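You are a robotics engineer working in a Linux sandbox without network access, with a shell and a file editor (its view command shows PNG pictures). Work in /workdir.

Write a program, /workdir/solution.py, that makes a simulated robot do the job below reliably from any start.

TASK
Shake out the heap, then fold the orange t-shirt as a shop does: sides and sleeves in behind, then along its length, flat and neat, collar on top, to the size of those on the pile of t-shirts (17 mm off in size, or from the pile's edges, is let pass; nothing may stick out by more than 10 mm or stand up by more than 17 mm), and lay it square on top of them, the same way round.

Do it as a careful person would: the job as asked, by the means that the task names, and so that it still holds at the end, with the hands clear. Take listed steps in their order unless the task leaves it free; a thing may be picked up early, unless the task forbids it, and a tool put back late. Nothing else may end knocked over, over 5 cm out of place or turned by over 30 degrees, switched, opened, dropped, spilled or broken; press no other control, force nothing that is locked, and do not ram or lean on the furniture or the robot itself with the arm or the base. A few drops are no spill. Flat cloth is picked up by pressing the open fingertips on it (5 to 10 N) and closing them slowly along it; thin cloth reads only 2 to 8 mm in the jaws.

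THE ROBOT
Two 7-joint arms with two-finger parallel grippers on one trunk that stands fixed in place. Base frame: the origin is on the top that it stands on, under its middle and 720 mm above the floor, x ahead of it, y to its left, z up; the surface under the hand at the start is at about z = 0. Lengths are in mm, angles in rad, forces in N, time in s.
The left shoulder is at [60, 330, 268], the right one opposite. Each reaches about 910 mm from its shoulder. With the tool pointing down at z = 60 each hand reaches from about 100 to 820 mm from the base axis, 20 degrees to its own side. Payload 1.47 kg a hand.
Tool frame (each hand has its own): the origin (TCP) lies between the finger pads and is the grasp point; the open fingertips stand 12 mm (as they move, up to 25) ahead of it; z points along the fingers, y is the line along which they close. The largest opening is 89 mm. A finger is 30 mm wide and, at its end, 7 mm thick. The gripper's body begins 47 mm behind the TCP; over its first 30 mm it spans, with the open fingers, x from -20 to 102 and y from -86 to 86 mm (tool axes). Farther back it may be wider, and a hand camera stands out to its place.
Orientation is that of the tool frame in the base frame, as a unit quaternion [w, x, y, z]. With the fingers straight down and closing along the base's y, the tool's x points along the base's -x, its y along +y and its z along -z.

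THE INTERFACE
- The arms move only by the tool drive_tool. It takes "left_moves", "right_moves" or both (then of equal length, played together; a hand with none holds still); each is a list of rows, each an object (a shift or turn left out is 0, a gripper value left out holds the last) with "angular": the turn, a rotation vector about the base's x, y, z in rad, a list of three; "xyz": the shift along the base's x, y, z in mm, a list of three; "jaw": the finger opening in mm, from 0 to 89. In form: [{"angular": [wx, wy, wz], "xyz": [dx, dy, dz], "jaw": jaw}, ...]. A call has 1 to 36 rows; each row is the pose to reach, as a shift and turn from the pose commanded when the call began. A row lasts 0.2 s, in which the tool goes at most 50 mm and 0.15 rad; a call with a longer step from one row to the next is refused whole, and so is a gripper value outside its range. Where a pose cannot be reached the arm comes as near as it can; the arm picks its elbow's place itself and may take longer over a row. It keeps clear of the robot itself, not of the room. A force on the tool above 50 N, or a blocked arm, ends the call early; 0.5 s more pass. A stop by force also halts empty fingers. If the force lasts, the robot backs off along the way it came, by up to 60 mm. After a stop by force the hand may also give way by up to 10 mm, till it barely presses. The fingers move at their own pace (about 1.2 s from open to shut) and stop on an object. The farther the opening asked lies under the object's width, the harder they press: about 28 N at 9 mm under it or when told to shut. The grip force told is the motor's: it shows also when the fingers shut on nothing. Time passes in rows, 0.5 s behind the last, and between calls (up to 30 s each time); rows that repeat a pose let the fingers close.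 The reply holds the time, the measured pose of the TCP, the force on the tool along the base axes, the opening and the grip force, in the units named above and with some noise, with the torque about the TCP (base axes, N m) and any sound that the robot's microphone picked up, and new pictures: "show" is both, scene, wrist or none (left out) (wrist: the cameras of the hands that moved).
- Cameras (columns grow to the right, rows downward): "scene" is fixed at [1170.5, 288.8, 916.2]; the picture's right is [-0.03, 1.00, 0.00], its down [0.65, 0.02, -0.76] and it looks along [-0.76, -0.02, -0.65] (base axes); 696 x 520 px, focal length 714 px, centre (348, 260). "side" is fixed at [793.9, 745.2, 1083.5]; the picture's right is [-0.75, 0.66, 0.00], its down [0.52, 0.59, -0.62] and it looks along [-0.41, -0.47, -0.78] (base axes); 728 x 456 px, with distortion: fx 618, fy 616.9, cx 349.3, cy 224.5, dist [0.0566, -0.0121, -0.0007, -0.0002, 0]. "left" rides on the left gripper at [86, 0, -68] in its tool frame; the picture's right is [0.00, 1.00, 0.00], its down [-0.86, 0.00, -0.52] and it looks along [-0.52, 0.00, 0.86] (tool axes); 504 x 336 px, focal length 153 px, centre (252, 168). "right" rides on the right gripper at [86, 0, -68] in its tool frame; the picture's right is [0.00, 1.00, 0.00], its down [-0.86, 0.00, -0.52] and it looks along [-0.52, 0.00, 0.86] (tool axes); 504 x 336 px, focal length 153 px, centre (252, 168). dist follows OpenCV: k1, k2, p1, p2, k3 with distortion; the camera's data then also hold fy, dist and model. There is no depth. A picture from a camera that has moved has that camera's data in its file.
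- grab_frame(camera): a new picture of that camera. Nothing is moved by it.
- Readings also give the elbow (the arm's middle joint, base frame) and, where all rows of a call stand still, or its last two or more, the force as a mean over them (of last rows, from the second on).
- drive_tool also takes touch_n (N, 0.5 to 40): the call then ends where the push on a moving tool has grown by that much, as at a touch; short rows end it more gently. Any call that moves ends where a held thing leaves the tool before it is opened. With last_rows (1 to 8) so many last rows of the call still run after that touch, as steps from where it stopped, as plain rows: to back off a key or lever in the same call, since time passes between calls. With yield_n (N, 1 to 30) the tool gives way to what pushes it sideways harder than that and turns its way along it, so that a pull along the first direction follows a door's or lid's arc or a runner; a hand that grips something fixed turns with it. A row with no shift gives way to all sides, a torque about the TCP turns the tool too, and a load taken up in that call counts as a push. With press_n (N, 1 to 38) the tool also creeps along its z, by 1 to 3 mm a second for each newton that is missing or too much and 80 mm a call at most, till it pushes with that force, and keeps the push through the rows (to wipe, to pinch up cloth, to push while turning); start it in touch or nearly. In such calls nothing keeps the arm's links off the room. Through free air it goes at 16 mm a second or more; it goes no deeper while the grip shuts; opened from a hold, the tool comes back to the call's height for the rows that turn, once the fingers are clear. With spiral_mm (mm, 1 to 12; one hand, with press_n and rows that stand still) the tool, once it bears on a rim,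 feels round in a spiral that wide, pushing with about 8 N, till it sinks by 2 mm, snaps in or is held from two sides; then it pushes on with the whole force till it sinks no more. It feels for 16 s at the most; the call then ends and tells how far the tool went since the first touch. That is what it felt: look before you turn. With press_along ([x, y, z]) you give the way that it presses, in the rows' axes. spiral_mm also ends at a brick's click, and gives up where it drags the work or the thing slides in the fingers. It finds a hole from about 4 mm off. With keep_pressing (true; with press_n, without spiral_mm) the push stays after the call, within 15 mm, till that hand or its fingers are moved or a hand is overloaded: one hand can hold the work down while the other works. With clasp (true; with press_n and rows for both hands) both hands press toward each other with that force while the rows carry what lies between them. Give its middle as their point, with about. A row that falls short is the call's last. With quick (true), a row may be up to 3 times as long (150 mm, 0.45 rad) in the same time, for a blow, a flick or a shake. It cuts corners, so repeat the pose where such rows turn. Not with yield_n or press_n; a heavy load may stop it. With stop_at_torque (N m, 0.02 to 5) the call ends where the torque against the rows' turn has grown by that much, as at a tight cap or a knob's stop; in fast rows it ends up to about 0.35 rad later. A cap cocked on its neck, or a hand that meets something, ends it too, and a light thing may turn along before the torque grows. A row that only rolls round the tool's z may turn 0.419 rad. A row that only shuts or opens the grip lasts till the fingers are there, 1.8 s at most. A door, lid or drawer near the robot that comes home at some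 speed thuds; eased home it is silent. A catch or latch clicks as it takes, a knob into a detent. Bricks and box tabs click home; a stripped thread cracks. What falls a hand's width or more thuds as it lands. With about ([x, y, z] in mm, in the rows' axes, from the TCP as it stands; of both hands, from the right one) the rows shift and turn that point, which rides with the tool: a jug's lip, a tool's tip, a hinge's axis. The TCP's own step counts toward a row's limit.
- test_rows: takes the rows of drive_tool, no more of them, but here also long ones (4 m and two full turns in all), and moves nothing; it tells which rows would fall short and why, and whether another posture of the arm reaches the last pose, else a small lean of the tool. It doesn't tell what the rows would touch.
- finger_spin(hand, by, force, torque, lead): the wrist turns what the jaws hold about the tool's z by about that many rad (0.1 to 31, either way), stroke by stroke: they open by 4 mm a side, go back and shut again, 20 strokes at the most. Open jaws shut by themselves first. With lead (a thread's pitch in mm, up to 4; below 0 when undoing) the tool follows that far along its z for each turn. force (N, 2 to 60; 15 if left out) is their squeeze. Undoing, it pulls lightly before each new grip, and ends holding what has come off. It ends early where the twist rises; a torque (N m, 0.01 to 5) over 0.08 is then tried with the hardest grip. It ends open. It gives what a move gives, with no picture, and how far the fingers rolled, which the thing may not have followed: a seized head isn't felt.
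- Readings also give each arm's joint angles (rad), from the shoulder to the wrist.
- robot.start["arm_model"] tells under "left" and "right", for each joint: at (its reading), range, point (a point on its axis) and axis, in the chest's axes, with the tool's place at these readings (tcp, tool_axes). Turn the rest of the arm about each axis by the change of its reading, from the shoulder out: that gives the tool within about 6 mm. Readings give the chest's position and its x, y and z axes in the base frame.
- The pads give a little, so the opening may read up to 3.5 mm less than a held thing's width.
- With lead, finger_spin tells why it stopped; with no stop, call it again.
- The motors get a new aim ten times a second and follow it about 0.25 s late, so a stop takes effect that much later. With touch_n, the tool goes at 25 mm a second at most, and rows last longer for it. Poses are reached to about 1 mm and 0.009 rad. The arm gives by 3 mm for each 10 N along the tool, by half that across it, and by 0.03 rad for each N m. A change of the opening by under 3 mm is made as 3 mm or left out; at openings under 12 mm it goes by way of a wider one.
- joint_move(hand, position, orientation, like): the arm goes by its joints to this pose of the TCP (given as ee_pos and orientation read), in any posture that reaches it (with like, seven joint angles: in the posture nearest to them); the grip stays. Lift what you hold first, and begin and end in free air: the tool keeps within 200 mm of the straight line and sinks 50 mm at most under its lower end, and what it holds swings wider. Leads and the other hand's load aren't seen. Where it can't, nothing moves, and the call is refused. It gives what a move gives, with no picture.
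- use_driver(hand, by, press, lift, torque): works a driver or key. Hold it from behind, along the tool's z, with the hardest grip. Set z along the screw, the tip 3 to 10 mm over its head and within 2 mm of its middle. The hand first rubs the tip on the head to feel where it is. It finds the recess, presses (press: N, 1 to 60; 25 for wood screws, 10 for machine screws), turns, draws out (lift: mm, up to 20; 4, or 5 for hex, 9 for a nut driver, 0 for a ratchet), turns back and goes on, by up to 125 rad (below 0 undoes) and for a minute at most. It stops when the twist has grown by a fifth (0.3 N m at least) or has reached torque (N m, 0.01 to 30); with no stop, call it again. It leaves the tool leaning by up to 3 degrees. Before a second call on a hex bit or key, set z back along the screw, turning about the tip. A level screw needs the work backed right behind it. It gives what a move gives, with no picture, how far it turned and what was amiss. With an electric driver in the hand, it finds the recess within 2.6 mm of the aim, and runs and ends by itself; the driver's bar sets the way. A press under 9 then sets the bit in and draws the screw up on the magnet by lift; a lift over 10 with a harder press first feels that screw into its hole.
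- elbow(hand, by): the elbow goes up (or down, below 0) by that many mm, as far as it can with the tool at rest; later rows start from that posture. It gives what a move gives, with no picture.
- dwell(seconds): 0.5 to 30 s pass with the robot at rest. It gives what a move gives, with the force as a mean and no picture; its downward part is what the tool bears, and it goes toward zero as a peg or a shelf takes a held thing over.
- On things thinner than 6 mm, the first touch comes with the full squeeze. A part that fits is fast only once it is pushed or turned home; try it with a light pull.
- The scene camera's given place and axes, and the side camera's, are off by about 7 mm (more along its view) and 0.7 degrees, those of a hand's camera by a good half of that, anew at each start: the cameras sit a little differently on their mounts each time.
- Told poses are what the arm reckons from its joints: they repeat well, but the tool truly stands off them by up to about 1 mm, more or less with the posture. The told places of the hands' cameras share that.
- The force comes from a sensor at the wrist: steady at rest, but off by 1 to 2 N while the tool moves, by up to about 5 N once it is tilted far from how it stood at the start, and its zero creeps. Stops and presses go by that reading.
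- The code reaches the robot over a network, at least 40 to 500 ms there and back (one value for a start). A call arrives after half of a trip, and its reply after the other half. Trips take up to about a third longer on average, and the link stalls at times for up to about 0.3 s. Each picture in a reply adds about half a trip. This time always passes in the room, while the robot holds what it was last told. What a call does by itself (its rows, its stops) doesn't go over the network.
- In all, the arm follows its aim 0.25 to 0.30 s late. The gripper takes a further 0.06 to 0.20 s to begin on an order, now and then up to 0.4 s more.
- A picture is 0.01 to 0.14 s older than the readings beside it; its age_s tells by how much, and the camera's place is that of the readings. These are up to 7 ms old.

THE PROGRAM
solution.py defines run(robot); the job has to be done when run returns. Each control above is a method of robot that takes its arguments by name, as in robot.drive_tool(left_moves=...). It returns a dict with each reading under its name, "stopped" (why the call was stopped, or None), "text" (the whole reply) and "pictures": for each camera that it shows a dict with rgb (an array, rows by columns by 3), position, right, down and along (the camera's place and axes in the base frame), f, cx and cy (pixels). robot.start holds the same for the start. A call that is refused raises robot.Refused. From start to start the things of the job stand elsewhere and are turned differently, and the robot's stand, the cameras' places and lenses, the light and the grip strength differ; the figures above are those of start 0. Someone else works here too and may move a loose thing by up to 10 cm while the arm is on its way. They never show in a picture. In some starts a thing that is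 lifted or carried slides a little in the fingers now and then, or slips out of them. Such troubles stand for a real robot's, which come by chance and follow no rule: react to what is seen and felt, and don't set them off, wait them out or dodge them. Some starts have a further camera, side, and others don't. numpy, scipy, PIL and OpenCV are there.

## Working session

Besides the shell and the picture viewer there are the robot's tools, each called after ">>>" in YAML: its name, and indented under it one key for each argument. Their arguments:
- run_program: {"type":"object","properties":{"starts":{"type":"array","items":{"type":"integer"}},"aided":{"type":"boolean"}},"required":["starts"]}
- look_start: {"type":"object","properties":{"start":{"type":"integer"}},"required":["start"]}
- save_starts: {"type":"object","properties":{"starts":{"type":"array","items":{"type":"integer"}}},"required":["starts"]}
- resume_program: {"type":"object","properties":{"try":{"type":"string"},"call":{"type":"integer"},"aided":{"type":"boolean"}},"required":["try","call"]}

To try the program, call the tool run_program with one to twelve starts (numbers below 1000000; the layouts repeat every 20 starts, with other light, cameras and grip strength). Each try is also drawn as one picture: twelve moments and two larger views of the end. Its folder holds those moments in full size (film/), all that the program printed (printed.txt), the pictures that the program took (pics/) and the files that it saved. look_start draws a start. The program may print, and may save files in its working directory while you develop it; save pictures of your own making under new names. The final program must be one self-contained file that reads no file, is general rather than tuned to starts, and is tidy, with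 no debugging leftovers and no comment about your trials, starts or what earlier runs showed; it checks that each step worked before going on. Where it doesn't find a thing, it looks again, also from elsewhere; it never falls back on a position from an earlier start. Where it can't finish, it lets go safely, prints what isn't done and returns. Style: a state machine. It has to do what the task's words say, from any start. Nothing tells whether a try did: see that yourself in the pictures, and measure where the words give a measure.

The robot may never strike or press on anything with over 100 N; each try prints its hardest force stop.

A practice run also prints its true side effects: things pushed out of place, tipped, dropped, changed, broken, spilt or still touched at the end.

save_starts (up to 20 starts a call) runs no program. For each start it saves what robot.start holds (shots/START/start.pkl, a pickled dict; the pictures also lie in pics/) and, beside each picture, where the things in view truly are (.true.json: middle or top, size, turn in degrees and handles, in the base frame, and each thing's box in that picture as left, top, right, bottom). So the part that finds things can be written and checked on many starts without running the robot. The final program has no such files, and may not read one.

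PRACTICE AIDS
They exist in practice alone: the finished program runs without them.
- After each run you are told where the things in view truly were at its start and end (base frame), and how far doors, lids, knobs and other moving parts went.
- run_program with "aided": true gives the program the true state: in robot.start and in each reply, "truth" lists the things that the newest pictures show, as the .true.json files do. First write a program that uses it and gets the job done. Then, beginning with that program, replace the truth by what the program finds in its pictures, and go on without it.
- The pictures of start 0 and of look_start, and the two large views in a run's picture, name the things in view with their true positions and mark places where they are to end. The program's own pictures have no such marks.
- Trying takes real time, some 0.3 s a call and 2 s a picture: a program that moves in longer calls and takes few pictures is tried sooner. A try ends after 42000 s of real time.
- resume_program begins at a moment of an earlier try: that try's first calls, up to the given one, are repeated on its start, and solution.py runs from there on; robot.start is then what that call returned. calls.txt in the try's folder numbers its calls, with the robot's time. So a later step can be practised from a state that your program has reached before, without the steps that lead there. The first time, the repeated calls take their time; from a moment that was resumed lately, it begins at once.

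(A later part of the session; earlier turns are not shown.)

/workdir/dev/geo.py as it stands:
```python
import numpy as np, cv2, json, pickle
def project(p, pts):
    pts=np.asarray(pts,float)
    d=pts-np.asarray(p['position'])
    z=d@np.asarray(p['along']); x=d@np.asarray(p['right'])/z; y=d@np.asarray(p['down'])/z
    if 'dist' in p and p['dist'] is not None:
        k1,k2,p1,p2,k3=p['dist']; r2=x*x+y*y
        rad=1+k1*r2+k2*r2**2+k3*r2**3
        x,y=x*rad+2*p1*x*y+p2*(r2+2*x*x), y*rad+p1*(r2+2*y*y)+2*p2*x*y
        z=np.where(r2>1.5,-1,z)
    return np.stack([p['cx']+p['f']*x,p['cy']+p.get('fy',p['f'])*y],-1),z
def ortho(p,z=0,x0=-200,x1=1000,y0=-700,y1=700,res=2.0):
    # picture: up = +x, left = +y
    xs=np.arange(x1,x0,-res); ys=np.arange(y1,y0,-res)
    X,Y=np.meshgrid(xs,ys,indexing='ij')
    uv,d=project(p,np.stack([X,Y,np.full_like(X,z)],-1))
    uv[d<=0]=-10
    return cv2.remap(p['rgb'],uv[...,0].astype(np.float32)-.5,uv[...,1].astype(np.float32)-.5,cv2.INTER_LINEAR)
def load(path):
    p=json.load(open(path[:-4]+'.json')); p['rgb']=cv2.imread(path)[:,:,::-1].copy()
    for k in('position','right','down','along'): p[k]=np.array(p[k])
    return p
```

```bash
cd /workdir; cat src/e_move.py; cat dev/logwrap.py
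```

```text
# ---------------------------------------------------------------- moving

FAST, STEADY, SLOW = 48.0, 32.0, 16.0     # mm in a row
WIDE = 89.0
PRESS = 7.0
HOVER = 130.0
TIGHTEST = -8.0          # the least margin with which a path is still taken; the balls are then just apart


class Hands:
    """The two hands: their readings, paths of rows, and travel through free air."""

    def __init__(self, robot, planner):
        self.robot, self.planner, self.reading = robot, planner, dict(robot.start)
        self.force_zero = {hand: np.zeros(3) for hand in HANDS}

    def joints(self, hand):
        return np.array(self.reading[hand + "_joint angles"], float)

    def width(self, hand):
        return float(self.reading[hand + "_width"])

    def force(self, hand):
        return np.array(self.reading[hand + "_wrist_force"], float) - self.force_zero[hand]

    def pose(self, hand):
        """The pose that the hand is told to hold: where it presses, a little below where it is."""
        w, x, y, z = self.reading[hand + "_orientation"]
        give = max(self.force(hand)[2] - 1.0, 0.0) / 2.2
        return np.array(self.reading[hand + "_ee_pos"], float) - give * UP, Rotation.from_quat([x, y, z, w]).as_matrix()

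    def fingertips(self, hand):
        position, turn = self.pose(hand)
        return position + TIP * turn[:, 2] - abs(turn[2, 0]) * FINGER_WIDTH / 2 * UP

    def drive(self, rows, **options):
        """One call of rows; returns why it was stopped, if it was."""
        try:
            reply = self.robot.drive_tool(**{hand + "_moves": moves for hand, moves in rows.items()}, **options)
        except self.robot.Refused as refusal:
            raise Setback(f"a move was refused ({refusal})")
        self.reading.update(reply)
        return reply["stopped"]

    def set_jaws(self, opening, hands=HANDS):
        hands = [hand for hand in hands if abs(self.width(hand) - opening) > 3.5]
        if hands:
            self.drive({hand: [{"jaw": float(opening)}] for hand in hands})

    def _leg(self, hand, start, end, count):
        """Poses from the key start, or from where the hand is, to the key end."""
        arm = self.planner.arms[hand]
        if start is not None:
            return tool_poses(arm, np.linspace(start, end, count + 1))
        (position, turn), (last_position, last_turn) = self.pose(hand), tool_poses(arm, end)
        shares = np.linspace(0, 1, count + 1)[:, None]
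        return (position + shares * (last_position - position),
                rotation_matrices(shares * rotation_vectors(last_turn @ turn.T)) @ turn)

    def follow(self, keys, paces, jaws=None, **options):
        """Takes the hands through their keys, each at its pace and with its opening; returns why it was stopped."""
        paces = np.broadcast_to(paces, len(next(iter(keys.values()))))
        rows = {hand: [] for hand in keys}
        for i, (pace, jaw) in enumerate(zip(paces, jaws or [None] * len(paces))):
            for count in range(1, 200):
                legs = {hand: self._leg(hand, k[i - 1] if i else None, k[i], count) for hand, k in keys.items()}
                if all(length(np.diff(p, axis=0)).max() <= pace
                       and length(rotation_vectors(r[1:] @ np.swapaxes(r[:-1], 1, 2))).max() <= 0.135 for p, r in legs.values()):
                    break
            for hand, (positions, turns) in legs.items():
                rows[hand] += [(position, turn, jaw) for position, turn in zip(positions[1:], turns[1:])]
        origins = {hand: self.pose(hand) for hand in keys}
        for first in range(0, len(rows[next(iter(keys))]), 36):
            call = {hand: [] for hand in keys}
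            for hand, (origin, facing) in list(origins.items()):
                for position, turn, jaw in rows[hand][first:first + 36]:
                    call[hand].append({"xyz": (position - origin).tolist(), "angular": rotation_vectors(turn @ facing.T).tolist(),
                                       **({} if jaw is None else {"jaw": float(jaw)})})
                    origins[hand] = position, turn
            stopped = self.drive(call, **options)
            if stopped:
                return stopped
        return None

    def shake(self, swing, times, hands=HANDS):
        rows = [{"xyz": [float(v) for v in swing]}, {"xyz": [0.0, 0.0, 0.0]}] * times
        return self.drive({hand: rows for hand in hands}, quick=True)

    def press(self, hands):
        """Presses the open fingertips on the cloth."""
        for _ in range(5):
            light = [hand for hand in hands if not 4.5 < self.force(hand)[2] < 12]
            if not light:
                return
            self.drive({hand: [{}] * 3 for hand in light}, press_n=PRESS, press_along=[0.0, 0.0, -1.0])
        raise Setback("the fingertips find nothing to press on")

    def rise(self, height):
        """Takes hands that are lower than this straight up."""
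        lifts = {hand: height - self.fingertips(hand)[2] for hand in HANDS if self.fingertips(hand)[2] < height - 15}
        if lifts:
            shares = np.linspace(0, 1, int(max(lifts.values()) / FAST) + 2)[1:]
            self.drive({hand: [{"xyz": [0.0, 0.0, float(lift * share)]} for share in shares] for hand, lift in lifts.items()})

    def travel(self, goals):
        """Takes the empty hands through free air to these postures."""
        now = {hand: self.joints(hand) for hand in HANDS}
        legs, margin = self.planner.route(now, {**now, **goals})
        if margin < TIGHTEST:
            raise Setback("the arms have no clear way")
        for hand, posture in legs:
            self._joint_move(hand, posture)
        self.force_zero = {hand: np.array(self.reading[hand + "_wrist_force"], float) for hand in HANDS}

    def _joint_move(self, hand, posture, splits=2):
        (position,), (turn,) = self.planner.arms[hand].pose(posture[None])
        x, y, z, w = Rotation.from_matrix(turn).as_quat()
        try:
            reply = self.robot.joint_move(hand=hand, position=position.tolist(), like=posture.tolist(),
                                          orientation=[float(v) for v in (w, x, y, z)])
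        except self.robot.Refused as refusal:
            if not splits:
                raise Setback(f"the {hand} arm can't get there ({refusal})")
            self._joint_move(hand, (self.joints(hand) + posture) / 2, splits - 1)
            return self._joint_move(hand, posture, splits - 1)
        self.reading.update(reply)
        if reply["stopped"] or length(self.pose(hand)[0] - position) > 15:
            raise Setback(f"the {hand} arm did not arrive ({reply['stopped']})")


class Eyes:
    """Takes pictures from suitable places and keeps what is known of the room."""

    def __init__(self, robot, hands, planner):
        self.robot, self.hands, self.planner = robot, hands, planner
        self.room = None

    def snap(self, hand):
        view = View(self.robot.grab_frame(camera=hand)["pictures"][hand])
        if self.room is not None:
            self.room.add(hand, view)
        return view

    def survey(self):
        """Looks all round from above; learns the room and returns the views."""
        self.hands.rise(400)
        self.hands.set_jaws(WIDE)
        views, self.room = [], None
        for turn, pitch in ((-1.4, 0.0), (1.3, 0.15), (-0.5, 0.55), (0.3, 0.4)):
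            self.hands.travel({hand: self.planner.posture(hand, self.planner.lookout(hand, turn=turn, pitch=pitch)[None])[0]
                               for hand in HANDS})
            views += [(hand, self.snap(hand)) for hand in HANDS]
        self.room = self.planner.room = Room(views)
        return [view for _, view in views[::-1]]

    def look(self, centre, size):
        """Views of a spot: first from straight above it, then from where the other hand waits."""
        height, back = np.clip(0.75 * size + 150, 300, 520), max(0.5 * size - 130, 0) + 25
        facings = np.arange(8) * np.pi / 4
        keys = key(centre - back * direction(facings), height - 124, facings - np.pi / 2, pitch=0.546, free=1)
        plans = self.planner.plans([keys[:, None]], halves=(0.0,))
        plan = max(plans, key=lambda p: p.score - 3 * np.abs(p.postures[0][0, [2, 4, 6]]).sum())
        if plan.margin < TIGHTEST:
            raise Setback("no hand gets above the spot to look at")
        self.hands.travel(plan.starts)
        self.hands.set_jaws(WIDE)
        return [self.snap(plan.hands[0]), self.snap(other_hand(plan.hands[0]))]

import json as _json, time as _time, os as _os, re as _re
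import numpy as _np
def start_no():
    m=_re.search(r'start(\d+)',_os.getcwd())
    return int(m.group(1)) if m else -1
class Logged:
    """development only: writes every call and reply to log.jsonl"""
    def __init__(s,robot):
        s._r=robot; s.start=robot.start; s.Refused=robot.Refused; s._f=open('log.jsonl','w'); s._t=_time.time(); s._n=0
        s._w('start',{},robot.start)
    def _w(s,name,k,r):
        d={a:b for a,b in r.items() if a!='pictures'}
        d['pics']=list(r.get('pictures') or {})
        s._f.write(_json.dumps({'n':s._n,'call':name,'args':k,'real':round(_time.time()-s._t,1),'r':d},default=lambda o:o.tolist() if hasattr(o,'tolist') else str(o))+'\n'); s._f.flush()
    def say(s,*a):
        s._f.write(_json.dumps({'n':s._n,'call':'say','text':' '.join(str(x) for x in a)})+'\n'); s._f.flush()
    def __getattr__(s,name):
        f=getattr(s._r,name)
        def g(**k):
            try: r=f(**k)
            except s.Refused as e:
                s._w(name,k,{'refused':str(e)}); raise
            s._n+=1; s._w(name,k,r); return r
        return g
```

```bash
cd /workdir; cat dev/mock.py; cat dev/study.py; cat dev/env.py; cat /tmp/p.py
```

```text
"""Rough local stand-in for the robot: pinv arms, single-sheet PBD cloth, flat-shaded pictures."""
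import sys,os; sys.path.insert(0,'/workdir/dev')
from env import *
exec(source('abc'))
from scipy.spatial import cKDTree
from geo import project
H=10.6; TH=6.5
def shirt_mesh():
    A,B=np.meshgrid(np.arange(0,42)*H,np.arange(-23,24)*H,indexing='ij'); b=abs(B)
    top=440-np.where(b<50,10*(1-(b/50)**2),(b-50)*.45)
    inside=(A<=top+3)&((b<160)|((A>285-(b-160)*.35)&(b<240-(440-A-80).clip(0)*.35)))
    idx=-np.ones(A.shape,int); idx[inside]=np.arange(inside.sum()); uv=np.stack([A[inside],B[inside]],1)
    def pairs(di,dj):
        I,J=np.nonzero(inside); ok=(I+di<A.shape[0])&(J+dj<A.shape[1])&(J+dj>=0); I,J=I[ok],J[ok]; ok=inside[I+di,J+dj]; I,J=I[ok],J[ok]
        par=((I//di) if di else (J//dj))%2
        return [(idx[I,J][par==k],idx[I+di,J+dj][par==k]) for k in(0,1)]
    cons=[(a,b_,k) for d,k in(((1,0),1),((0,1),1),((1,1),.6),((1,-1),.6),((2,0),.02),((0,2),.02)) for a,b_ in pairs(*d)]
    q=np.stack([idx[:-1,:-1],idx[1:,:-1],idx[1:,1:],idx[:-1,1:]],-1).reshape(-1,4)
    return uv,cons,q[(q>=0).all(1)]
class Cloth:
    def __init__(s,world):
        s.w=world; s.uv,c,s.quads=shirt_mesh(); s.cons=[(a,b,k*.5,length(s.uv[a]-s.uv[b])) for a,b,k in c]
        s.x=at_height(s.uv,2.); s.v=np.zeros_like(s.x); s.grips={}; s.calm=0; s.n=0; s.tension={}
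    def ground(s,x):
        g=np.where(s.w.table.distance(x)<0,0.,-720.); return np.where(s.w.pile.distance(x)<0,42.,g)
    def step(s,dt,tips):
        if s.calm>60 and not s.grips: return
        x0=s.x; x=x0+(s.v*(1-2.5*dt)+[0,0,-9810*dt])*dt
        if s.n%5==0:
            p=cKDTree(x).query_pairs(TH+7,output_type='ndarray'); s.pairs=p[length(s.uv[p[:,0]]-s.uv[p[:,1]])>H*1.6]
            s.g=s.ground(x0)
        s.n+=1
        for h,(ids,off,dist,c0) in s.grips.items():
            d=x-tips[h]; r=length(d); m=r>dist+2; x[m]-=d[m]*((r[m]-dist[m]-2)/r[m])[:,None]; x[ids]=tips[h]+off
        for a,b,k,l in s.cons:
            d=x[b]-x[a]; r=np.sqrt(np.einsum('ij,ij->i',d,d))+1e-6; d*=(k*(1-l/r))[:,None]; x[a]+=d; x[b]-=d
        a,b=s.pairs.T; d=x[b]-x[a]; low=(np.maximum(x[a,2],x[b,2])-s.g[a]<32)
        dz=d[:,2]; dxy=np.hypot(d[:,0],d[:,1]); r=np.hypot(dxy,dz)+1e-6
        sg=np.sign((x0[b,2]-x0[a,2]))
        pen=np.where(low,np.where(dxy<8,4.5-dz*sg,0),TH+1.5-r); m=pen>0
        if m.any():
            a,b,d,pen,low,sg,r=a[m],b[m],d[m],pen[m],low[m],sg[m],r[m]; n=np.where(low[:,None],sg[:,None]*UP,d/r[:,None]); pen=np.minimum(pen,1.)
            rel=(x[b]-x0[b])-(x[a]-x0[a]); rel-=n*(rel*n).sum(1)[:,None]; rel*=np.minimum(1,.6*pen/(length(rel)+1e-9))[:,None]
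            c=(n*pen[:,None]-rel)*.5; cnt=np.maximum(np.bincount(a,minlength=len(x))+np.bincount(b,minlength=len(x)),1)
            for k in range(3): x[:,k]+=(np.bincount(b,c[:,k],len(x))-np.bincount(a,c[:,k],len(x)))/cnt
        pen=s.g+2-x[:,2]; m=(pen>0)&(pen<12); t=x[m,:2]-x0[m,:2]; x[m,:2]-=t*np.minimum(1,.9*pen[m]/(length(t)+1e-9))[:,None]; x[m,2]+=np.minimum(pen[m],1.5)
        m=pen>=12; x[m,:2]=x0[m,:2]; m&=s.g>1; x[m,2]=np.maximum(x[m,2],2)
        if s.n%2==0:
            for c,r in(((60,330),55),((60,-330),55),((0,0),45)):
                d=x[:,:2]-c; q=length(d); m=(q<r)&(x[:,2]<(300 if r>50 else 90)); x[m,:2]=c+d[m]*(r/q[m])[:,None]
        for h,(ids,off,dist,c0) in s.grips.items(): x[ids]=tips[h]+off
        s.v=np.clip((x-x0)/dt,-3000,3000); s.x=x; s.calm=s.calm+(1 if np.percentile(abs(s.v),98)<25 else .3) if not s.grips else 0
    def grip(s,h,tip,R,opening):
        loc=(s.x-tip)@R; m=(abs(loc[:,0])<15)&(abs(loc[:,1])<max(opening/2-4,10))&(abs(s.x[:,2]-tip[2])<28)
        if not m.any(): return 0
        ids=np.flatnonzero(m); D=length(s.uv[ids][:,None]-s.uv[ids][None]); keep=[]
        for i in np.argsort(length(loc[ids,:2])):
            if all(D[i,k]>35 for k in keep): keep.append(i)
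        ids=ids[keep]; off=(s.x[ids]-tip)*[1,1,0]+(s.x[ids,2:]-s.x[ids,2].min())*UP*.5
        s.grips[h]=(ids,off,(length(s.uv[:,None]-s.uv[ids][None])+length(off)).min(1),tip); s.calm=0
        return 3.2*len(ids)
    def slack(s,tips):
        if len(s.grips)<2: return 99
        a,b=(s.grips[h][0] for h in HANDS); return length(s.uv[a][:,None]-s.uv[b][None]).min()+12-length(tips['left']-tips['right'])
class Refused(Exception): pass
class World:
    def __init__(s,l):
        s.F=Frame(np.array(l['corner']),l['ang']); s.table=Box(s.F.world([-600,-400]),l['ang'],np.array([1200,800.]))
        s.rack=Box(s.F.world([-531-300,357]),l['ang'],np.array([600,700.]),291); s.pile=Box(np.array(l['pile'],float),np.radians(l['pyaw']+90),np.array([216,178.]),42)
class Robot:
    Refused=Refused
    def __init__(s,n,out,state='heap',slip=0.):
        s.rng=np.random.default_rng(n); l=LAY[n%20]; s.w=World(l); s.out=out; os.makedirs(out+'/pics',exist_ok=True); s.slip=slip
        for f in glob.glob(out+'/pics/*'): os.remove(f)
        d=pickle.load(open(f'/workdir/shots/{n%20}/start.pkl','rb')); s.P=Planner(d); s.arms=s.P.arms; s.fixed={c:d['pictures'][c] for c in('scene','side') if c in d['pictures']}
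        s.q={h:np.array(d[h+'_joint angles']) for h in HANDS}; s.cmd={h:s.fk(h) for h in HANDS}; s.jaw={h:89. for h in HANDS}; s.aim=dict(s.jaw); s.held={h:0 for h in HANDS}; s.open0=dict(s.jaw)
        s.mount={h:s.rng.normal(size=6)*[2.3,2.3,2.3,.005,.005,.005] for h in HANDS}; s.t=0; s.active=0; s.n=0; s.worst=(99,''); s.cloth=Cloth(s.w); s.cast=s.rng.uniform(.93,1.07,3)
        s.heap(l,state); s.start={**s.reply(None),'arm_model':d['arm_model'],'chest position':d['chest position'],'chest axes':d['chest axes']}
        s.start['pictures']={c:s.render(c) for c in list(HANDS)+list(s.fixed)}
    def heap(s,l,state):
        c=s.cloth; own=np.array(l['own'],float)[:,:2]; ax=own[2]-own[3]; F=Frame((own[2]+own[3])/2,heading(ax)-np.pi/2)
        f='/workdir/dev/heap_%s.npy'%state
        if not os.path.exists(f):
            w=c.w; c.w=World(dict(corner=[600,400],ang=0,pile=[-500,0],pyaw=0)); rng=np.random.default_rng(1)
            a,b=c.uv.T; a0=340; k=np.clip((abs(b)-150)/60,0,1)
            ph=b/34.; bb=b*.33+np.sign(b)*np.clip(abs(b)-170,0,99)*.35; aa=(a-a0)
            tri=lambda t,p:abs((t/p-.25)%1-.5)*p-p/4
            c.x=np.stack([300+tri(aa+20,200)*.95,bb,25+20*np.sin(ph*2.6)*(1-k)+(440-a)*.12*(1-k)],1) if state=='heap' else np.stack([300+tri(a,330)*.9+15*np.sin(b/30),tri(b+a*.4,380)*.9,20+a*.15+(b+240)*.1],1)
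            for i in range(500): c.calm=0; c.step(.003,{}); c.v*=.9
            np.save(f,c.x-[300,0,0]); c.w=w
        x=np.load(f); c.x=at_height(F.world(x[:,:2]*[1,1]),x[:,2]); c.v*=0; c.calm=99
    def fk(s,h): p,R=s.arms[h].pose(s.q[h][None]); return p[0],R[0]
    def tip(s,h):
        p,R=s.fk(h); return p+R[:,2]*(25-13*(s.jaw[h]/89)**2)
    def support(s,h):
        t=s.tip(h); R=s.fk(h)[1]; low=t[2]-abs(R[2,0])*15-abs(R[2,1])*s.jaw[h]/2; x=s.cloth.x; loc=(x-t)@R
        m=(abs(loc[:,0])<17)&(abs(abs(loc[:,1])-s.jaw[h]/2)<9)&(x[:,2]<70); g=float(s.cloth.ground(t[None])[0])
        return max(0,g+(min(3.5*m.sum()/4,14) if m.any() and not s.held[h] else 0)-low)*2.2
    def force(s,h):
        f=np.array([0,0,s.support(h)]); tips={k:s.tip(k) for k in HANDS}; sl=s.cloth.slack(tips)
        if sl<0: f=f+unit(tips[other_hand(h)]-tips[h])*-sl*.35
        return f
    def reply(s,stopped):
        r={'stopped':stopped,'text':'','t':round(s.t,1),'pictures':{},'truth':s.truth()}
        for h in HANDS:
            p,R=s.fk(h); x,y,z,w=Rotation.from_matrix(R).as_quat(); f=s.force(h)
            r.update({h+'_ee_pos':np.round(p+UP*f[2]/2.2,1).tolist(),h+'_orientation':[w,x,y,z],h+'_width':round(s.jaw[h],1),h+'_wrist_force':np.round(f+s.rng.normal(size=3)*.25,1).tolist(),h+'_joint angles':np.round(s.q[h],3).tolist()})
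        return r
    def truth(s):
        c=s.cloth; g=lambda a,b:np.round(c.x[np.argmin(length(c.uv-[a,b]))]).tolist()
        return [dict(name='orange t-shirt',centre=np.round(c.x.mean(0)).tolist(),own_corners=[g(0,-159),g(0,159),g(360,240),g(360,-240)],neck=g(430,0),top_z=round(c.x[:,2].max()),lies_open=0,corners=[])]
    def check(s):
        B={h:s.arms[h].balls(s.q[h]) for h in HANDS}; G=[(float(ball_gap(B['left'],s.arms['left'].radii,B['right'],s.arms['right'].radii)),'arms')]
        for h in HANDS:
            A=s.arms[h]; m=A.ball_link>=2; c,r=B[h][m],A.radii[m]
            G+=[(float(np.maximum(s.w.rack.distance(c)-r,c[:,2]-r-291).min()),h+' rack'),(float(ball_gap(c,r,*s.P.post)),h+' post'),(float(A.self_gap(B[h])),h+' self'),(float(np.maximum(s.w.pile.distance(c)-r,c[:,2]-r-42)[:-2].min()),h+' pile')]
        g=min(G)
        if g[0]<s.worst[0]: s.worst=(round(g[0]),g[1],s.n)
    def run_for(s,T,before):
        now={h:s.tip(h) for h in HANDS}; n=max(1,int(T/.003)); s.t+=T
        if s.cloth.grips or s.cloth.calm<=60: s.active+=T
        for i in range(n): s.cloth.step(.003,{h:before[h]+(now[h]-before[h])*(i+1)/n for h in HANDS})
    def fingers(s,T):
        left=None
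        for h in HANDS:
            if s.aim[h]>=s.jaw[h]: s.open0[h]=s.aim[h]
            s.jaw[h]=max(s.jaw[h]+np.clip(s.aim[h]-s.jaw[h],-75*T,75*T),s.held[h] if s.aim[h]<12 else 0)
            if s.held[h] and s.aim[h]>20 and s.jaw[h]>18: s.held[h]=0; s.cloth.grips.pop(h); s.open0[h]=s.jaw[h]
            if not s.held[h] and s.aim[h]<12 and s.jaw[h]<18 and s.open0[h]>20:
                if s.support(h)>2 or s.tip(h)[2]>80: s.held[h]=s.cloth.grip(h,s.tip(h),s.fk(h)[1],s.open0[h])
                s.open0[h]=0; s.jaw[h]=max(s.jaw[h],s.held[h])
            if s.held[h] and (s.rng.random()<s.slip*T or s.cloth.slack({k:s.tip(k) for k in HANDS})<-40): s.held[h]=0; s.cloth.grips.pop(h); s.jaw[h]=0; left=h
        return left
    def drive_tool(s,left_moves=None,right_moves=None,touch_n=None,press_n=None,press_along=None,quick=False,show=None):
        rows={h:m for h,m in(('left',left_moves),('right',right_moves)) if m}; n=len(next(iter(rows.values()))); json.dumps(rows)
        if not 1<=n<=36 or any(len(m)!=n for m in rows.values()): raise Refused('rows')
        k=3 if quick else 1; path={}
        for h,m in rows.items():
            P=np.array([[0,0,0]]+[r.get('xyz',[0,0,0]) for r in m],float); W=Rotation.from_rotvec([[0,0,0]]+[r.get('angular',[0,0,0]) for r in m])
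            if length(np.diff(P,axis=0)).max()>50*k+1e-6 or (W[1:]*W[:-1].inv()).magnitude().max()>.15*k: print('MOCK: step too long'); raise Refused('step too long')
            path[h]=(P+s.cmd[h][0],W.as_matrix()@s.cmd[h][1])
        s.n+=1; stopped=None; f0={h:s.force(h) for h in rows}; creep={h:0 for h in rows}
        for i in range(n):
            T=.2; step=max(length(P[i+1]-P[i]) for P,_ in path.values())
            for h,m in rows.items():
                if 'jaw' in m[i]: s.aim[h]=m[i]['jaw']
            if touch_n: T=max(T,step/25)
            if step<1e-3: T=max([T]+[abs(s.aim[h]-s.jaw[h])/75 for h in rows])
            sub=int(np.ceil(T/.1))
            for j in range(sub):
                before={h:s.tip(h) for h in HANDS}; a=(j+1)/sub
                for h,(P,R) in path.items():
                    if press_n: creep[h]+=np.clip((press_n-s.support(h))*.25,-3,2.5)
                    s.cmd[h]=(P[i]+(P[i+1]-P[i])*a-UP*creep[h],rotation_matrices(rotation_vectors(R[i+1]@R[i].T)*a)@R[i])
                    q,miss=s.arms[h].step(s.q[h][None],s.cmd[h][0][None],s.cmd[h][1][None],3); lim=s.arms[h].limits
                    if miss[0]>5 or (q[0]<lim[:,0]).any() or (q[0]>lim[:,1]).any(): s.worst=min(s.worst,(-1,h+' limit/reach',s.n))
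                    s.q[h]=q[0]
                s.check(); lost=s.fingers(T/sub); s.run_for(T/sub,before)
                if lost: stopped=f'stopped in row {i+1} ({lost} hand): the held thing left the tool'
                for h in rows:
                    if touch_n and length(s.force(h)-f0[h])>touch_n: stopped=f'stopped in row {i+1} ({h} hand): the force on the tool changed by as much as was asked'
                    if length(s.force(h))>50: stopped='the force on the tool passed its limit'; print('MOCK: force stop',s.n)
                if stopped: break
            if stopped: break
        s.fingers(.5); s.run_for(.5,{h:s.tip(h) for h in HANDS}); s.t+=.3
        return s.reply(stopped)
    def joint_move(s,hand,position,orientation,like):
        s.n+=1; q0=s.q[hand]; q1=np.array(like); P=s.arms[hand].pose(np.linspace(q0,q1,15))[0]; d=unit(P[-1]-P[0]); e=P-P[0]
        if length(e-np.clip(e@d,0,length(e[-1]))[:,None]*d).max()>200: raise Refused('too far from the line')
        for q in np.linspace(q0,q1,15)[1:]:
            before={h:s.tip(h) for h in HANDS}; s.q[hand]=q; s.check(); s.run_for(.14,before)
            if not s.held[hand] and length(s.cloth.x-s.tip(hand)).min()<15: s.worst=min(s.worst,(-1,'sweeps cloth',s.n))
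        s.cmd[hand]=s.fk(hand); return s.reply(None)
    def dwell(s,seconds): s.n+=1; s.run_for(seconds,{h:s.tip(h) for h in HANDS}); return s.reply(None)
    def grab_frame(s,camera):
        s.n+=1; s.t+=.3; return {'stopped':None,'text':'','pictures':{camera:s.render(camera)},'truth':s.truth()}
    def render(s,cam):
        if cam in HANDS:
            p,R=s.fk(cam); ax=np.array([[0,1,0],[-.857,0,-.515],[-.515,0,.857]])@R.T; told=dict(position=p+R@[86,0,-68],right=ax[0],down=ax[1],along=ax[2],f=153.,cx=252.,cy=168.)
            e=s.mount[cam]; a2=Rotation.from_rotvec(e[3:]).as_matrix()@ax; c=dict(told,position=told['position']+e[:3]@ax,right=a2[0],down=a2[1],along=a2[2]); w,h=504,336
        else: told=c={k:(np.array(v) if k in('position','right','down','along') else v) for k,v in s.fixed[cam].items() if k in('position','right','down','along','f','cx','cy')}; h,w=s.fixed[cam]['rgb'].shape[:2]
        S=2; yy,xx=(np.mgrid[:h*S,:w*S].astype('f')+.5)/S; o=np.array(c['position']); d=(c['along']+((xx-c['cx'])/c['f'])[...,None]*c['right']+((yy-c['cy'])/c['f'])[...,None]*c['down']).astype('f')
        im=np.empty(d.shape,np.uint8); im[:]=(195,122,82); dz=np.minimum(d[...,2:],-1e-3)
        items=[]
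        def poly(P,col,draw=True):
            P=np.concatenate([np.linspace(a,b,12) for a,b in zip(P,np.roll(P,-1,0))]); uv,z=project(c,P)
            if (z>30).sum()>2: cv2.fillPoly(im,[(np.clip(uv[z>30],-9e3,9e3)*S*8-4).astype(np.int32)],col,shift=3)
        K=s.w.rack.corners()
        for i in range(4): poly(np.array([[*K[i],-720],[*K[i-1],-720],[*K[i-1],0],[*K[i],0]]),(120,92,50))
        im[(s.w.table.distance(o[:2]-d[...,:2]*o[2]/dz)<0)&(d[...,2]<0)]=(112,150,118)
        for i in range(4): poly(np.array([[*K[i],0],[*K[i-1],0],[*K[i-1],291],[*K[i],291]]),(120,92,50))
        poly(at_height(K,291),(200,160,95))
        out=np.array([[-108,-84],[-108,84],[86,89],[108,50],[100,25],[98,0],[100,-25],[108,-50],[86,-89.]])
        for z,col,sh in((5,(120,120,122),4),(18,(120,120,122),4),(26,(200,180,70),0),(36,(215,195,75),0)): poly(at_height(s.w.pile.world(out+[sh,-sh]),z),col)
        x=s.cloth.x; Q=s.cloth.quads; uv,z=project(c,x); n=unit(np.cross(x[Q[:,2]]-x[Q[:,0]],x[Q[:,3]]-x[Q[:,1]])); mid=x[Q].mean(1); front=(n*(o-mid)).sum(1)>0
        r=length(s.cloth.uv[Q].mean(1)-[285,0]); col=np.where((front&(r<42))[:,None],[250,232,150],[205,103,66])*(.6+.4*abs(n[:,2:]))
        ok=(z[Q]>25).all(1)&~((mid[:,2]<-8)&(s.w.table.distance(o[:2]+(mid[:,:2]-o[:2])*(o[2]/(o[2]-mid[:,2]))[:,None])<0)); pts=(np.clip(uv[Q],-9e3,9e3)*S*8-4).astype(np.int32)
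        items=[(mid[i,2],0,pts[i],col[i].tolist()) for i in np.flatnonzero(ok)]
        for hd in HANDS:
            A=s.arms[hd]; p,R=s.fk(hd); B=[(b,r,(235,235,238)) for b,r,l in zip(A.balls(s.q[hd]),A.radii,A.ball_link) if l<(6 if hd==cam else 7)]
            if hd!=cam: B+=[(p+R@[0,0,-90],50,(235,235,238))]
            B+=[(p+R@[a,g*(s.jaw[hd]/2+5),zz],6,(35,33,32)) for g in(1,-1) for a in(-9,0,9) for zz in np.arange(-50,20-13*(s.jaw[hd]/89)**2,7)]
            for b,r,k in B:
                u,zz=project(c,b)
                if zz>r*1.3 and abs(u).max()<3000: items.append((b[2],1,(tuple((u*S).astype(int).tolist()),int(S*r*c['f']/zz)),k))
        for b,r in POST_BALLS:
            u,zz=project(c,np.array(b,float))
            if zz>r*1.5 and abs(u).max()<3000: items.append((b[2],1,(tuple((u*S).astype(int).tolist()),int(S*r*.9*c['f']/zz)),(70,72,80)))
        for _,kind,g,k in sorted(items,key=lambda t:t[0]):
            if kind: cv2.circle(im,g[0],g[1],k,-1)
            else: cv2.fillConvexPoly(im,g,k,shift=3)
        im=cv2.GaussianBlur(cv2.resize(im,(w,h),interpolation=cv2.INTER_AREA).astype('f'),(0,0),.6)*s.cast+s.rng.normal(size=(h,w,3))*2.5; im=im.clip(0,255).astype('u1')
        told={k:(v.tolist() if hasattr(v,'tolist') else v) for k,v in told.items()}; f=f'{s.out}/pics/{s.n:03d}_{cam}'; cv2.imwrite(f+'.png',im[:,:,::-1]); json.dump(told,open(f+'.json','w'))
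        return dict(told,rgb=im)
if __name__=='__main__':
    import traceback
    prog=open(sys.argv[1]).read(); opts=dict(a.split('=') for a in sys.argv[2:] if '=' in a)
    for n in [int(a) for a in sys.argv[2:] if '=' not in a]:
        out=f'/workdir/mock/m_start{n}'; r=Robot(n,out,opts.get('state','heap'),float(opts.get('slip',0))); os.chdir(out); g={'__name__':'solution'}; t=time.time(); print('=== start',n,flush=True)
        import types; m=types.ModuleType('solution'); sys.modules['solution']=m
        try: exec(compile(prog,'solution.py','exec'),m.__dict__); m.run(r)
        except Exception: traceback.print_exc()
        loc=r.w.pile.local(r.cloth.x); print(f'=== {n}: t={r.t:.0f} active={r.active:.0f} real={time.time()-t:.0f} worst={r.worst} on pile: {np.round(loc.min(0))} {np.round(loc.max(0))} neck {np.round(r.w.pile.local(r.truth()[0]["neck"]))}',flush=True)
import sys; sys.path.insert(0,'dev')
from env import *; exec(source('abc'))
class Room:
    def __init__(s,l):
        s.F=Frame(np.array(l['corner']),l['ang'])
        s.table=Box(s.F.world([-800,-400]),l['ang'],np.array([1600,800.]))
        s.rack=Box(s.F.world([-520-400,400]),l['ang'],np.array([800,800.]))
    def furniture_distance(s,p): return s.rack.distance(p)
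W,L,FW=318,440,189
def world(o,ang,a,b): return o+np.asarray(a)[...,None]*direction(ang)+np.asarray(b)[...,None]*left_of(direction(ang))
def lay(o,ang):
    return [track(key(world(o,ang,L+15,s*145),L,ang,free=1),key(world(o,ang,15,s*145),3,ang,free=1)) for s in(1,-1)]
def side(o,ang,s):
    out=[]
    for a,b in((20,148),(365,205)):
        h=b-94
        out.append(track(key(world(o,ang,a,s*b),60,ang+np.pi/2),key(world(o,ang,a,s*b),3,ang+np.pi/2),key(world(o,ang,a,s*94),h*.8,ang+np.pi/2),key(world(o,ang,a,s*(94-h)),10,ang+np.pi/2)))
    return out
def half(o,ang,D):
    return [track(key(world(o,ang,12,s*70),3,ang),key(world(o,ang,12-D,s*70),15,ang),key(world(o,ang,L/2-D,s*70),190,ang,free=1),key(world(o,ang,L-25-D,s*70),20,ang,free=1)) for s in(1,-1)]
def packet(o,ang,D,pile):
    t=wrap(pile.angle-(ang+np.pi)); e=ang+t
    return [track(key(world(o,ang,L-20-D,s*70),3,ang),key(world(o,ang,L/2-D,s*70),230,ang,free=1),key(pile.world([-115,-s*70]),290,e,free=1),key(pile.world([100,-s*70]),50,e,free=1)) for s in(1,-1)]
def cloth_cost(o,ang,room,pile):
    def pts(A,B): 
        a,b=np.meshgrid(A,B); return world(o[:,None],ang[:,None],a.ravel(),b.ravel())
    def robot(p): return np.minimum(np.minimum(length(p-[60,330]),length(p-[60,-330]))-66,length(p-[5,0])-50)
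    strip=pts(np.linspace(0,L,16),[-94,-30,30,94]); flap=pts(np.linspace(0,L-20,16),[-159,159]); sl=pts([300,360,420],[-225,225]); gr=np.concatenate([pts([20],[-148,148]),pts([365],[-200,200])],1)
    m=lambda x:np.maximum(x,0).max(1)
    hard=m(5-pile.distance(strip))+m(room.table.distance(strip)+10)+m(5-robot(np.concatenate([strip,flap,gr],1)))+m(room.table.distance(gr)+8)+m(25-pile.distance(gr))
    soft=.25*m(-pile.distance(flap))+.25*m(room.table.distance(flap))+.15*m(-pile.distance(sl))+.15*m(room.table.distance(sl))+.2*m(-robot(sl))
    return hard,soft

def why(P,plan):
    out=[]; B={}
    for h,q,f in zip(plan.hands,plan.postures,plan.turns):
        arm=P.arms[h]; b=arm.balls(q); B[h]=b; mv=arm.ball_link>=2; c,r,fi=b[:,mv],arm.radii[mv],arm.is_finger[mv]; bot=c[...,2]-r
        g=dict(joint=arm.joint_room(q)-6,self=arm.self_gap(b)-15,post=ball_gap(c,r,*P.post)-12,room=np.maximum(P.room.furniture_distance(c)-r-10,bot-FURNITURE_TOP).min(-1))
        gap=np.maximum(P.pile.distance(c)-r,bot-P.pile.top); g['pile']=np.where(fi,4*gap+20,gap-8).min(-1)
        for k,v in g.items():
            if v.min()<10: i=v.argmin(); out.append(f"{h[0]}{int(f)} {k} {v.min():.0f}@{i}/{len(v)} p{np.round(arm.pose(q[i:i+1])[0][0]).tolist()} q{np.round(q[i],1).tolist()}".replace('.0,',',').replace(', ',','))
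    for h in HANDS: B.setdefault(h,P.arms[h].balls(plan.starts[h]))
    v=P.between_arms(B)
    if v.min()<10: out.append(f'arms {v.min():.0f}@{v.argmin()}/{len(v)}')
    return f'{plan.margin:.0f} {[h[0]+str(int(f)) for h,f in zip(plan.hands,plan.turns)]} '+' ; '.join(out)
def setup(s):
    l=LAY[s]; d=pickle.load(open(f'shots/{s}/start.pkl','rb')); P=Planner(d); P.room=Room(l)
    c=(np.array(l['pile'])*.5+np.array(l['grey'])*.5); P.pile=Box(c,np.radians(l['pyaw']+90),np.array([235.,202]),42); return P
import sys,json,pickle,time,glob; sys.path.insert(0,'/workdir/dev')
import numpy as np
LAY={int(k):v for k,v in json.load(open('/workdir/dev/layouts.json')).items()}
def source(parts='abc'):
    return ''.join(open(f).read() for f in sorted(glob.glob('/workdir/src/?_*.py')) if f.split('/')[-1][0] in parts)
exec(open('dev/study.py').read())
for s in map(int,sys.argv[1:]):
    l=LAY[s]; d=pickle.load(open(f'shots/{s}/start.pkl','rb')); P=Planner(d); P.room=Room(l)
    c=(np.array(l['pile'])*.5+np.array(l['grey'])*.5); P.pile=Box(c,np.radians(l['pyaw']+90),np.array([235.,202]),42)
    t0=time.time()
    g=np.array(np.meshgrid(np.arange(200,520,15.),np.arange(-300,320,15.),np.radians(np.arange(0,360,6.)))).reshape(3,-1).T
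    g=g[np.abs(wrap(P.pile.angle-g[:,2]-np.pi))<2.0]
    ang=g[:,2]; o=g[:,:2]-direction(ang)*L/2
    hard,soft=cloth_cost(o,ang,P.room,P.pile); cost=hard+soft
    rng=np.random.default_rng(0); idx=np.argsort(cost+rng.uniform(0,12,len(cost)))[:80]; o,ang,hard,soft=o[idx],ang[idx],hard[idx],soft[idx]
    M=lambda tr:np.array([p.margin for p in P.plans(tr,coarse=True)])
    ml=M(lay(o,ang)); ms=[M(side(o,ang,k)) for k in(1,-1)]
    seq=[np.minimum(*[M([t]) for t in side(o,ang,k)]) for k in(1,-1)]
    hp=[]
    for D in(0,70,140):
        off=np.maximum(P.room.table.distance(np.stack([world(o,ang,L/2-D,k*94) for k in(1,-1)],1)),-P.pile.distance(np.stack([world(o,ang,a-D,k*94) for k in(1,-1) for a in(0,70,140)],1)).min(1,keepdims=True)).max(1)
        hp.append(np.minimum(np.minimum(M(half(o,ang,D)),M(packet(o,ang,D,P.pile))),-3*off+10))
    tot=np.minimum(np.min([ml,np.maximum(ms[0],seq[0]-10),np.maximum(ms[1],seq[1]-10),np.max(hp,0)],0),25)-hard-soft
    for i in np.argsort(-tot)[:2]:
        print(s,'o',np.round(o[i]),'ang',round(np.degrees(ang[i])),'tot %.0f hard %.0f soft %.0f | lay %.0f side %.0f %.0f seq %.0f %.0f hp'%(tot[i],hard[i],soft[i],ml[i],ms[0][i],ms[1][i],seq[0][i],seq[1][i]),np.round([h[i] for h in hp]),'t %.0f'%(time.time()-t0),flush=True)
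```

```bash
cd /workdir; cat dev/e3.py dev/lib0.py; ls runs/005_start2 runs/005_start2/pics runs/006_start2 runs/006_start2/pics view; cat dev/geo.py dev/showlog.py
```

```text
def quat(R):
    q=R.as_quat(); return [float(q[3]),float(q[0]),float(q[1]),float(q[2])]
def run(robot):
    robot=Logged(robot); b=Bot(robot); s=start_no(); rng=np.random.default_rng(s)
    pile=np.array(thing(robot.start['truth'],'yellow')['centre'])
    b.go(left=((400,170,430),None),right=((400,-170,430),None))
    unwind(b,((430,170,450),0),((430,-170,450),0))
    b.snap('left'); b.snap('right'); b.snap('scene')
    b.go(right=((pile[0]+30,pile[1],240),down(az('right',pile),.25)),left=((430,300,450),down(0,.4)))
    b.snap('right'); b.snap('left')
    b.go(right=((430,-170,450),down()),left=((430,170,450),down()))
    if s in(0,1,3,4,13,14):
        for i in range(7):
            way={}
            for h,sg in(('left',1),('right',-1)):
                p=np.array([rng.uniform(300,600),sg*rng.uniform(110,260),rng.uniform(200,560)])
                way[h]=(p,down(az(h,p)+rng.uniform(-1.2,1.2)*(i>2),rng.uniform(-.1,.5)))
            b.go(**way)
        b.snap('scene'); b.snap('side')
        b.note(robot.elbow(hand='left',by=100)); b.note(robot.elbow(hand='right',by=-60))
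        b.go(right=((430,-170,450),down()),left=((430,170,450),down()))
        for q1 in (.4,-.3):
            try: b.note(robot.joint_move(hand='left',position=[480,120,300],orientation=quat(down(.3)),like=[q1,-.2,q1-.46,1.7,0,1.4,.7]))
            except robot.Refused: pass
        robot.test_rows(left_moves=[{'xyz':[600,0,0]}]); robot.test_rows(left_moves=[{'xyz':[0,-250,100]}])
    elif s in(2,7):
        b.go(left=((380,120,50),down()),right=((380,-120,50),down()))
        for j in ((89,60,40,20,0) if s==2 else (75,50,30,12)):
            b.go(left=((380,120,34),None,j),right=((380,-120,34),None,j)); b.jaw(left=j,right=j)
            for h in HANDS:
                b.drive(touch_n=3,**{h+'_moves':[{'xyz':[0,0,-2.*i]} for i in range(1,14)]})
                b.drive(**{h+'_moves':[{}]*2})
        for mode in range(4):
            b.go(left=((380,120,30),None,40))
            if mode==0: b.drive(press_n=7,left_moves=[{},{},{'jaw':0}])
            if mode==1: b.drive(press_n=7,left_moves=[{'jaw':j} for j in(40,40,27,14,0)])
            if mode==2: b.drive(left_moves=[{'xyz':[0,0,-z],'jaw':j} for z,j in((6,40),(8,40),(7,30),(6.3,20),(5.8,10),(5.5,0),(5.5,0))])
            if mode==3: b.drive(left_moves=[{'xyz':[0,0,-z],'jaw':j} for z,j in((6,40),(8,40),(7,30),(6.3,20),(5.8,10),(5.5,0),(10,0),(-30,0))][:6]+[{'xyz':[0,0,30]}])
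        b.go(left=((380,120,120),None,40),right=((380,-120,120),None,40))
        for d in (100,80,60,40,20):
            b.go(left=((380,d,120),None,40),right=((380,-d,120),None,40))
        b.go(left=((380,150,120),down(-1.57),40),right=((380,-150,120),down(1.57),40))
        for d in (120,100,80,60):
            b.go(left=((380,d,120),None,40),right=((380,-d,120),None,40))
        b.go(left=((380,150,120),None,40),right=((380,-150,120),None,40))
        b.go(left=((380,150,120),down(1.57),40),right=((380,-150,120),down(-1.57),40))
        for d in (80,60,40,20):
            b.go(left=((380,d,120),None,40),right=((380,-d,120),None,40))
        b.snap('scene'); b.snap('side')
import numpy as np, cv2, time, json
from scipy.spatial.transform import Rotation as Rot
HANDS=('left','right')
def quat_rot(q): return Rot.from_quat([q[1],q[2],q[3],q[0]])
def tool(z,y):
    z=np.array(z,float); z/=np.linalg.norm(z); y=np.array(y,float); y-=z*(y@z); y/=np.linalg.norm(y)
    return Rot.from_matrix(np.column_stack([np.cross(y,z),y,z]))
def down(yaw=0.,tilt=0.):
    return Rot.from_euler('z',yaw)*Rot.from_euler('y',-tilt)*tool([0,0,-1],[0,-1,0])
class Bot:
    def __init__(s,robot):
        s.r=robot; s.last=dict(robot.start); s.t0=time.time(); s.n=0
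    def pos(s,h): return np.array(s.last[h+'_ee_pos'],float)
    def rot(s,h): return quat_rot(s.last[h+'_orientation'])
    def note(s,r,what=''):
        s.last.update(r); s.n+=1
        L=s.last
        return r
    def drive(s,what='',**k):
        return s.note(s.r.drive_tool(**k),what)
    def path(s,paths,what='',**k):
        """paths: hand -> list of (pos, rot, jaw) absolute rows"""
        n=len(next(iter(paths.values()))); r=None
        for a in range(0,n,36):
            kw=dict(k)
            for h,rows in paths.items():
                p0,r0=s.pos(h),s.rot(h); out=[]
                for p,R,j in rows[a:a+36]:
                    row={'xyz':(np.array(p)-p0).tolist(),'angular':(R*r0.inv()).as_rotvec().tolist()}
                    if j is not None: row['jaw']=float(j)
                    out.append(row)
                kw[h+'_moves']=out
            r=s.drive(what,**kw)
            if r['stopped']: break
        return r
    def go(s,step=45,ang=.14,what='go',**k):
        """left=[(pos,rot,jaw),...] way points"""
        way={h:k.pop(h) for h in HANDS if h in k}
        way={h:(w if isinstance(w,list) else [w]) for h,w in way.items()}
        cur={h:(s.pos(h),s.rot(h)) for h in way}; rows={h:[] for h in way}
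        for i in range(max(len(w) for w in way.values())):
            n=1; seg={}
            for h,w in way.items():
                p,R,j=(list(w[min(i,len(w)-1)])+[None,None])[:3]
                p=cur[h][0] if p is None else np.array(p,float); R=cur[h][1] if R is None else R
                d=(R*cur[h][1].inv()).as_rotvec()
                n=max(n,int(np.ceil(np.linalg.norm(p-cur[h][0])/step)),int(np.ceil(np.linalg.norm(d)/ang))); seg[h]=(p,R,j,d)
            for h,(p,R,j,d) in seg.items():
                for a in range(1,n+1): rows[h].append((cur[h][0]+(p-cur[h][0])*a/n,Rot.from_rotvec(d*a/n)*cur[h][1],j))
                cur[h]=(p,R)
        return s.path(rows,what,**k)
    def jaw(s,n=1,**k):
        return s.drive('jaw',**{h+'_moves':[{'jaw':float(j)}]*n for h,j in k.items()})
    def snap(s,cam):
        r=s.r.grab_frame(camera=cam); s.n+=1
        return r['pictures'][cam]
def thing(tr,name):
    if isinstance(tr,dict): tr=tr['things']
    return [t for t in tr if name in t['name']][0]

SH={'left':np.array([60,330.]),'right':np.array([60,-330.])}
def unwind(b,L,R):
    """turn both hands from camera-inward to camera-outward"""
    way={}
    for h,sg,P in(('left',1,L),('right',-1,R)):
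        q7=b.last[h+'_joint angles'][6]*sg
        p=b.pos(h); az=np.arctan2(*(p[:2]-SH[h])[::-1]); y0=az+q7
        X=b.rot(h).as_matrix()[:,0]; y1=np.arctan2(X[1],X[0]); y0=y1+2*np.pi*np.round((y0-y1)/2/np.pi)
        way[h]=[(p+(np.array(P[0])-p)*a,down(y0+(P[1]-y0)*a)) for a in np.linspace(0,1,7)[1:]]
    b.go(**way)
import os,re
def az(h,p): return float(np.arctan2(*(np.array(p[:2])-SH[h])[::-1]))
def near(a,ref,per=np.pi): return a-per*np.round((a-ref)/per)
def tipz(j): return 25-13*(j/89.)**2
def pinch(b,tg,jaw=36,force=7,steps=5,above=70):
    """tg: hand -> (xy, rot)"""
    way={}
    for h,(xy,R) in tg.items():
        z=R.as_matrix()[:,2]; lift=abs(R.as_matrix()[2,0])*15
        p=np.array([xy[0],xy[1],lift])
        way[h]=[(p-z*tipz(jaw)+[0,0,above],R,jaw),(p-z*tipz(jaw)+[0,0,8],R,jaw)]
    b.go(**way)
    rows=[{'jaw':float(jaw)}]*3+[{'jaw':float(j)} for j in np.linspace(jaw,0,steps+1)[1:]]
    r=b.drive('pinch',press_n=force,**{h+'_moves':rows for h in tg})
    print('\n'.join(l for l in r['text'].split('\n') if not re.match(r'(left|right)_|chest|t:',l)))
def truth(b,cam='scene'):
    r=b.r.grab_frame(camera=cam); b.n+=1
    t=[t for t in r['truth'] if 'orange' in t['name']]
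    print(f'[{b.n}] snap',cam,[(x['own_corners'],x['neck'],x['lies_open'],x['top_z']) for x in t],flush=True)
    return t[0] if t else None
def shake(b,hs,vec,n,hold=1):
    rows=[]
    for i in range(n): rows+=[{'xyz':list(map(float,vec))}]*hold+[{'xyz':[0,0,0]}]*hold
    b.drive('shake',quick=True,**{h+'_moves':rows for h in hs})
runs/005_start2:
calls.txt
film
film.png
pics
printed.txt
solution.py

runs/005_start2/pics:
000_left.json
000_left.png
000_right.json
000_right.png
000_scene.json
000_scene.png
000_side.json
000_side.png
003_left.json
003_left.png
004_right.json
004_right.png
010_left.json
010_left.png
015_left.json
015_left.png
018_left.json
018_left.png
019_side.json
019_side.png
022_left.json
022_left.png
023_right.json
023_right.png
024_scene.json
024_scene.png
025_side.json
025_side.png
026_left.json
026_left.png
033_left.json
033_left.png
034_right.json
034_right.png
035_scene.json
035_scene.png
036_side.json
036_side.png

runs/006_start2:
calls.txt
film
film.png
log.jsonl
pics
printed.txt
solution.py

runs/006_start2/pics:
000_left.json
000_left.png
000_right.json
000_right.png
000_scene.json
000_scene.png
000_side.json
000_side.png
004_left.json
004_left.png
005_right.json
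005_right.png
006_scene.json
006_scene.png
008_right.json
008_right.png
009_left.json
009_left.png
083_scene.json
083_scene.png
084_side.json
084_side.png

view:
000_right.png
010_right.png
a.jpg
b.jpg
scenes0.jpg
scenes1.jpg
top.jpg
import numpy as np, cv2, json, pickle
def project(p, pts):
    pts=np.asarray(pts,float)
    d=pts-np.asarray(p['position'])
    z=d@np.asarray(p['along']); x=d@np.asarray(p['right'])/z; y=d@np.asarray(p['down'])/z
    if 'dist' in p and p['dist'] is not None:
        k1,k2,p1,p2,k3=p['dist']; r2=x*x+y*y
        rad=1+k1*r2+k2*r2**2+k3*r2**3
        x,y=x*rad+2*p1*x*y+p2*(r2+2*x*x), y*rad+p1*(r2+2*y*y)+2*p2*x*y
        z=np.where(r2>1.5,-1,z)
    return np.stack([p['cx']+p['f']*x,p['cy']+p.get('fy',p['f'])*y],-1),z
def ortho(p,z=0,x0=-200,x1=1000,y0=-700,y1=700,res=2.0):
    # picture: up = +x, left = +y
    xs=np.arange(x1,x0,-res); ys=np.arange(y1,y0,-res)
    X,Y=np.meshgrid(xs,ys,indexing='ij')
    uv,d=project(p,np.stack([X,Y,np.full_like(X,z)],-1))
    uv[d<=0]=-10
    return cv2.remap(p['rgb'],uv[...,0].astype(np.float32)-.5,uv[...,1].astype(np.float32)-.5,cv2.INTER_LINEAR)
def load(path):
    p=json.load(open(path[:-4]+'.json')); p['rgb']=cv2.imread(path)[:,:,::-1].copy()
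    for k in('position','right','down','along'): p[k]=np.array(p[k])
    return p
import sys,json,numpy as np,re
def load(run): return [json.loads(l) for l in open(f'runs/{run}/log.jsonl')]
def show(run,a=0,b=999,q=False,hands=('left','right')):
    t0=0
    for e in load(run):
        if e['call']=='say':
            if a<=e['n']<=b: print('   #',e['text'])
            continue
        r=e['r']; t=r.get('t',t0)
        if a<=e['n']<=b:
            k=e['args']; n=len(k.get('left_moves') or k.get('right_moves') or [])
            ex={x:y for x,y in k.items() if 'moves' not in x and x not in('position','orientation','like')}
            s=f"{e['n']} {e['call'][:5]} {n or ''} {ex or ''} t={t:.1f}(+{t-t0:.1f})"
            for h in hands:
                if h+'_ee_pos' in r and (h+'_moves' in k or k.get('hand')==h):
                    s+=f" {h[0]}{[round(x,1) for x in r[h+'_ee_pos']]} w{r[h+'_width']} F{r.get(h+'_mean force',r[h+'_wrist_force'])}".replace(', ',',')
                    if q: s+=f" q{np.round(r[h+'_joint angles'],2).tolist()}".replace(', ',',')
            if r.get('stopped'): s+=' STOP '+r['stopped'][:90]
            if 'refused' in r: s+=' REFUSED '+r['refused'][:200]
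            x=[l for l in r.get('text','').split('\n') if l and not re.match(r'(left|right)_|chest|t:|(left|right) joints allow|stopped|stops so|hardest',l)]
            if x: s+=' | '+' | '.join(x)[:300]
            print(s)
        t0=t
if __name__=='__main__': show(sys.argv[1],*map(int,sys.argv[2:4]),q=len(sys.argv)>4)
```

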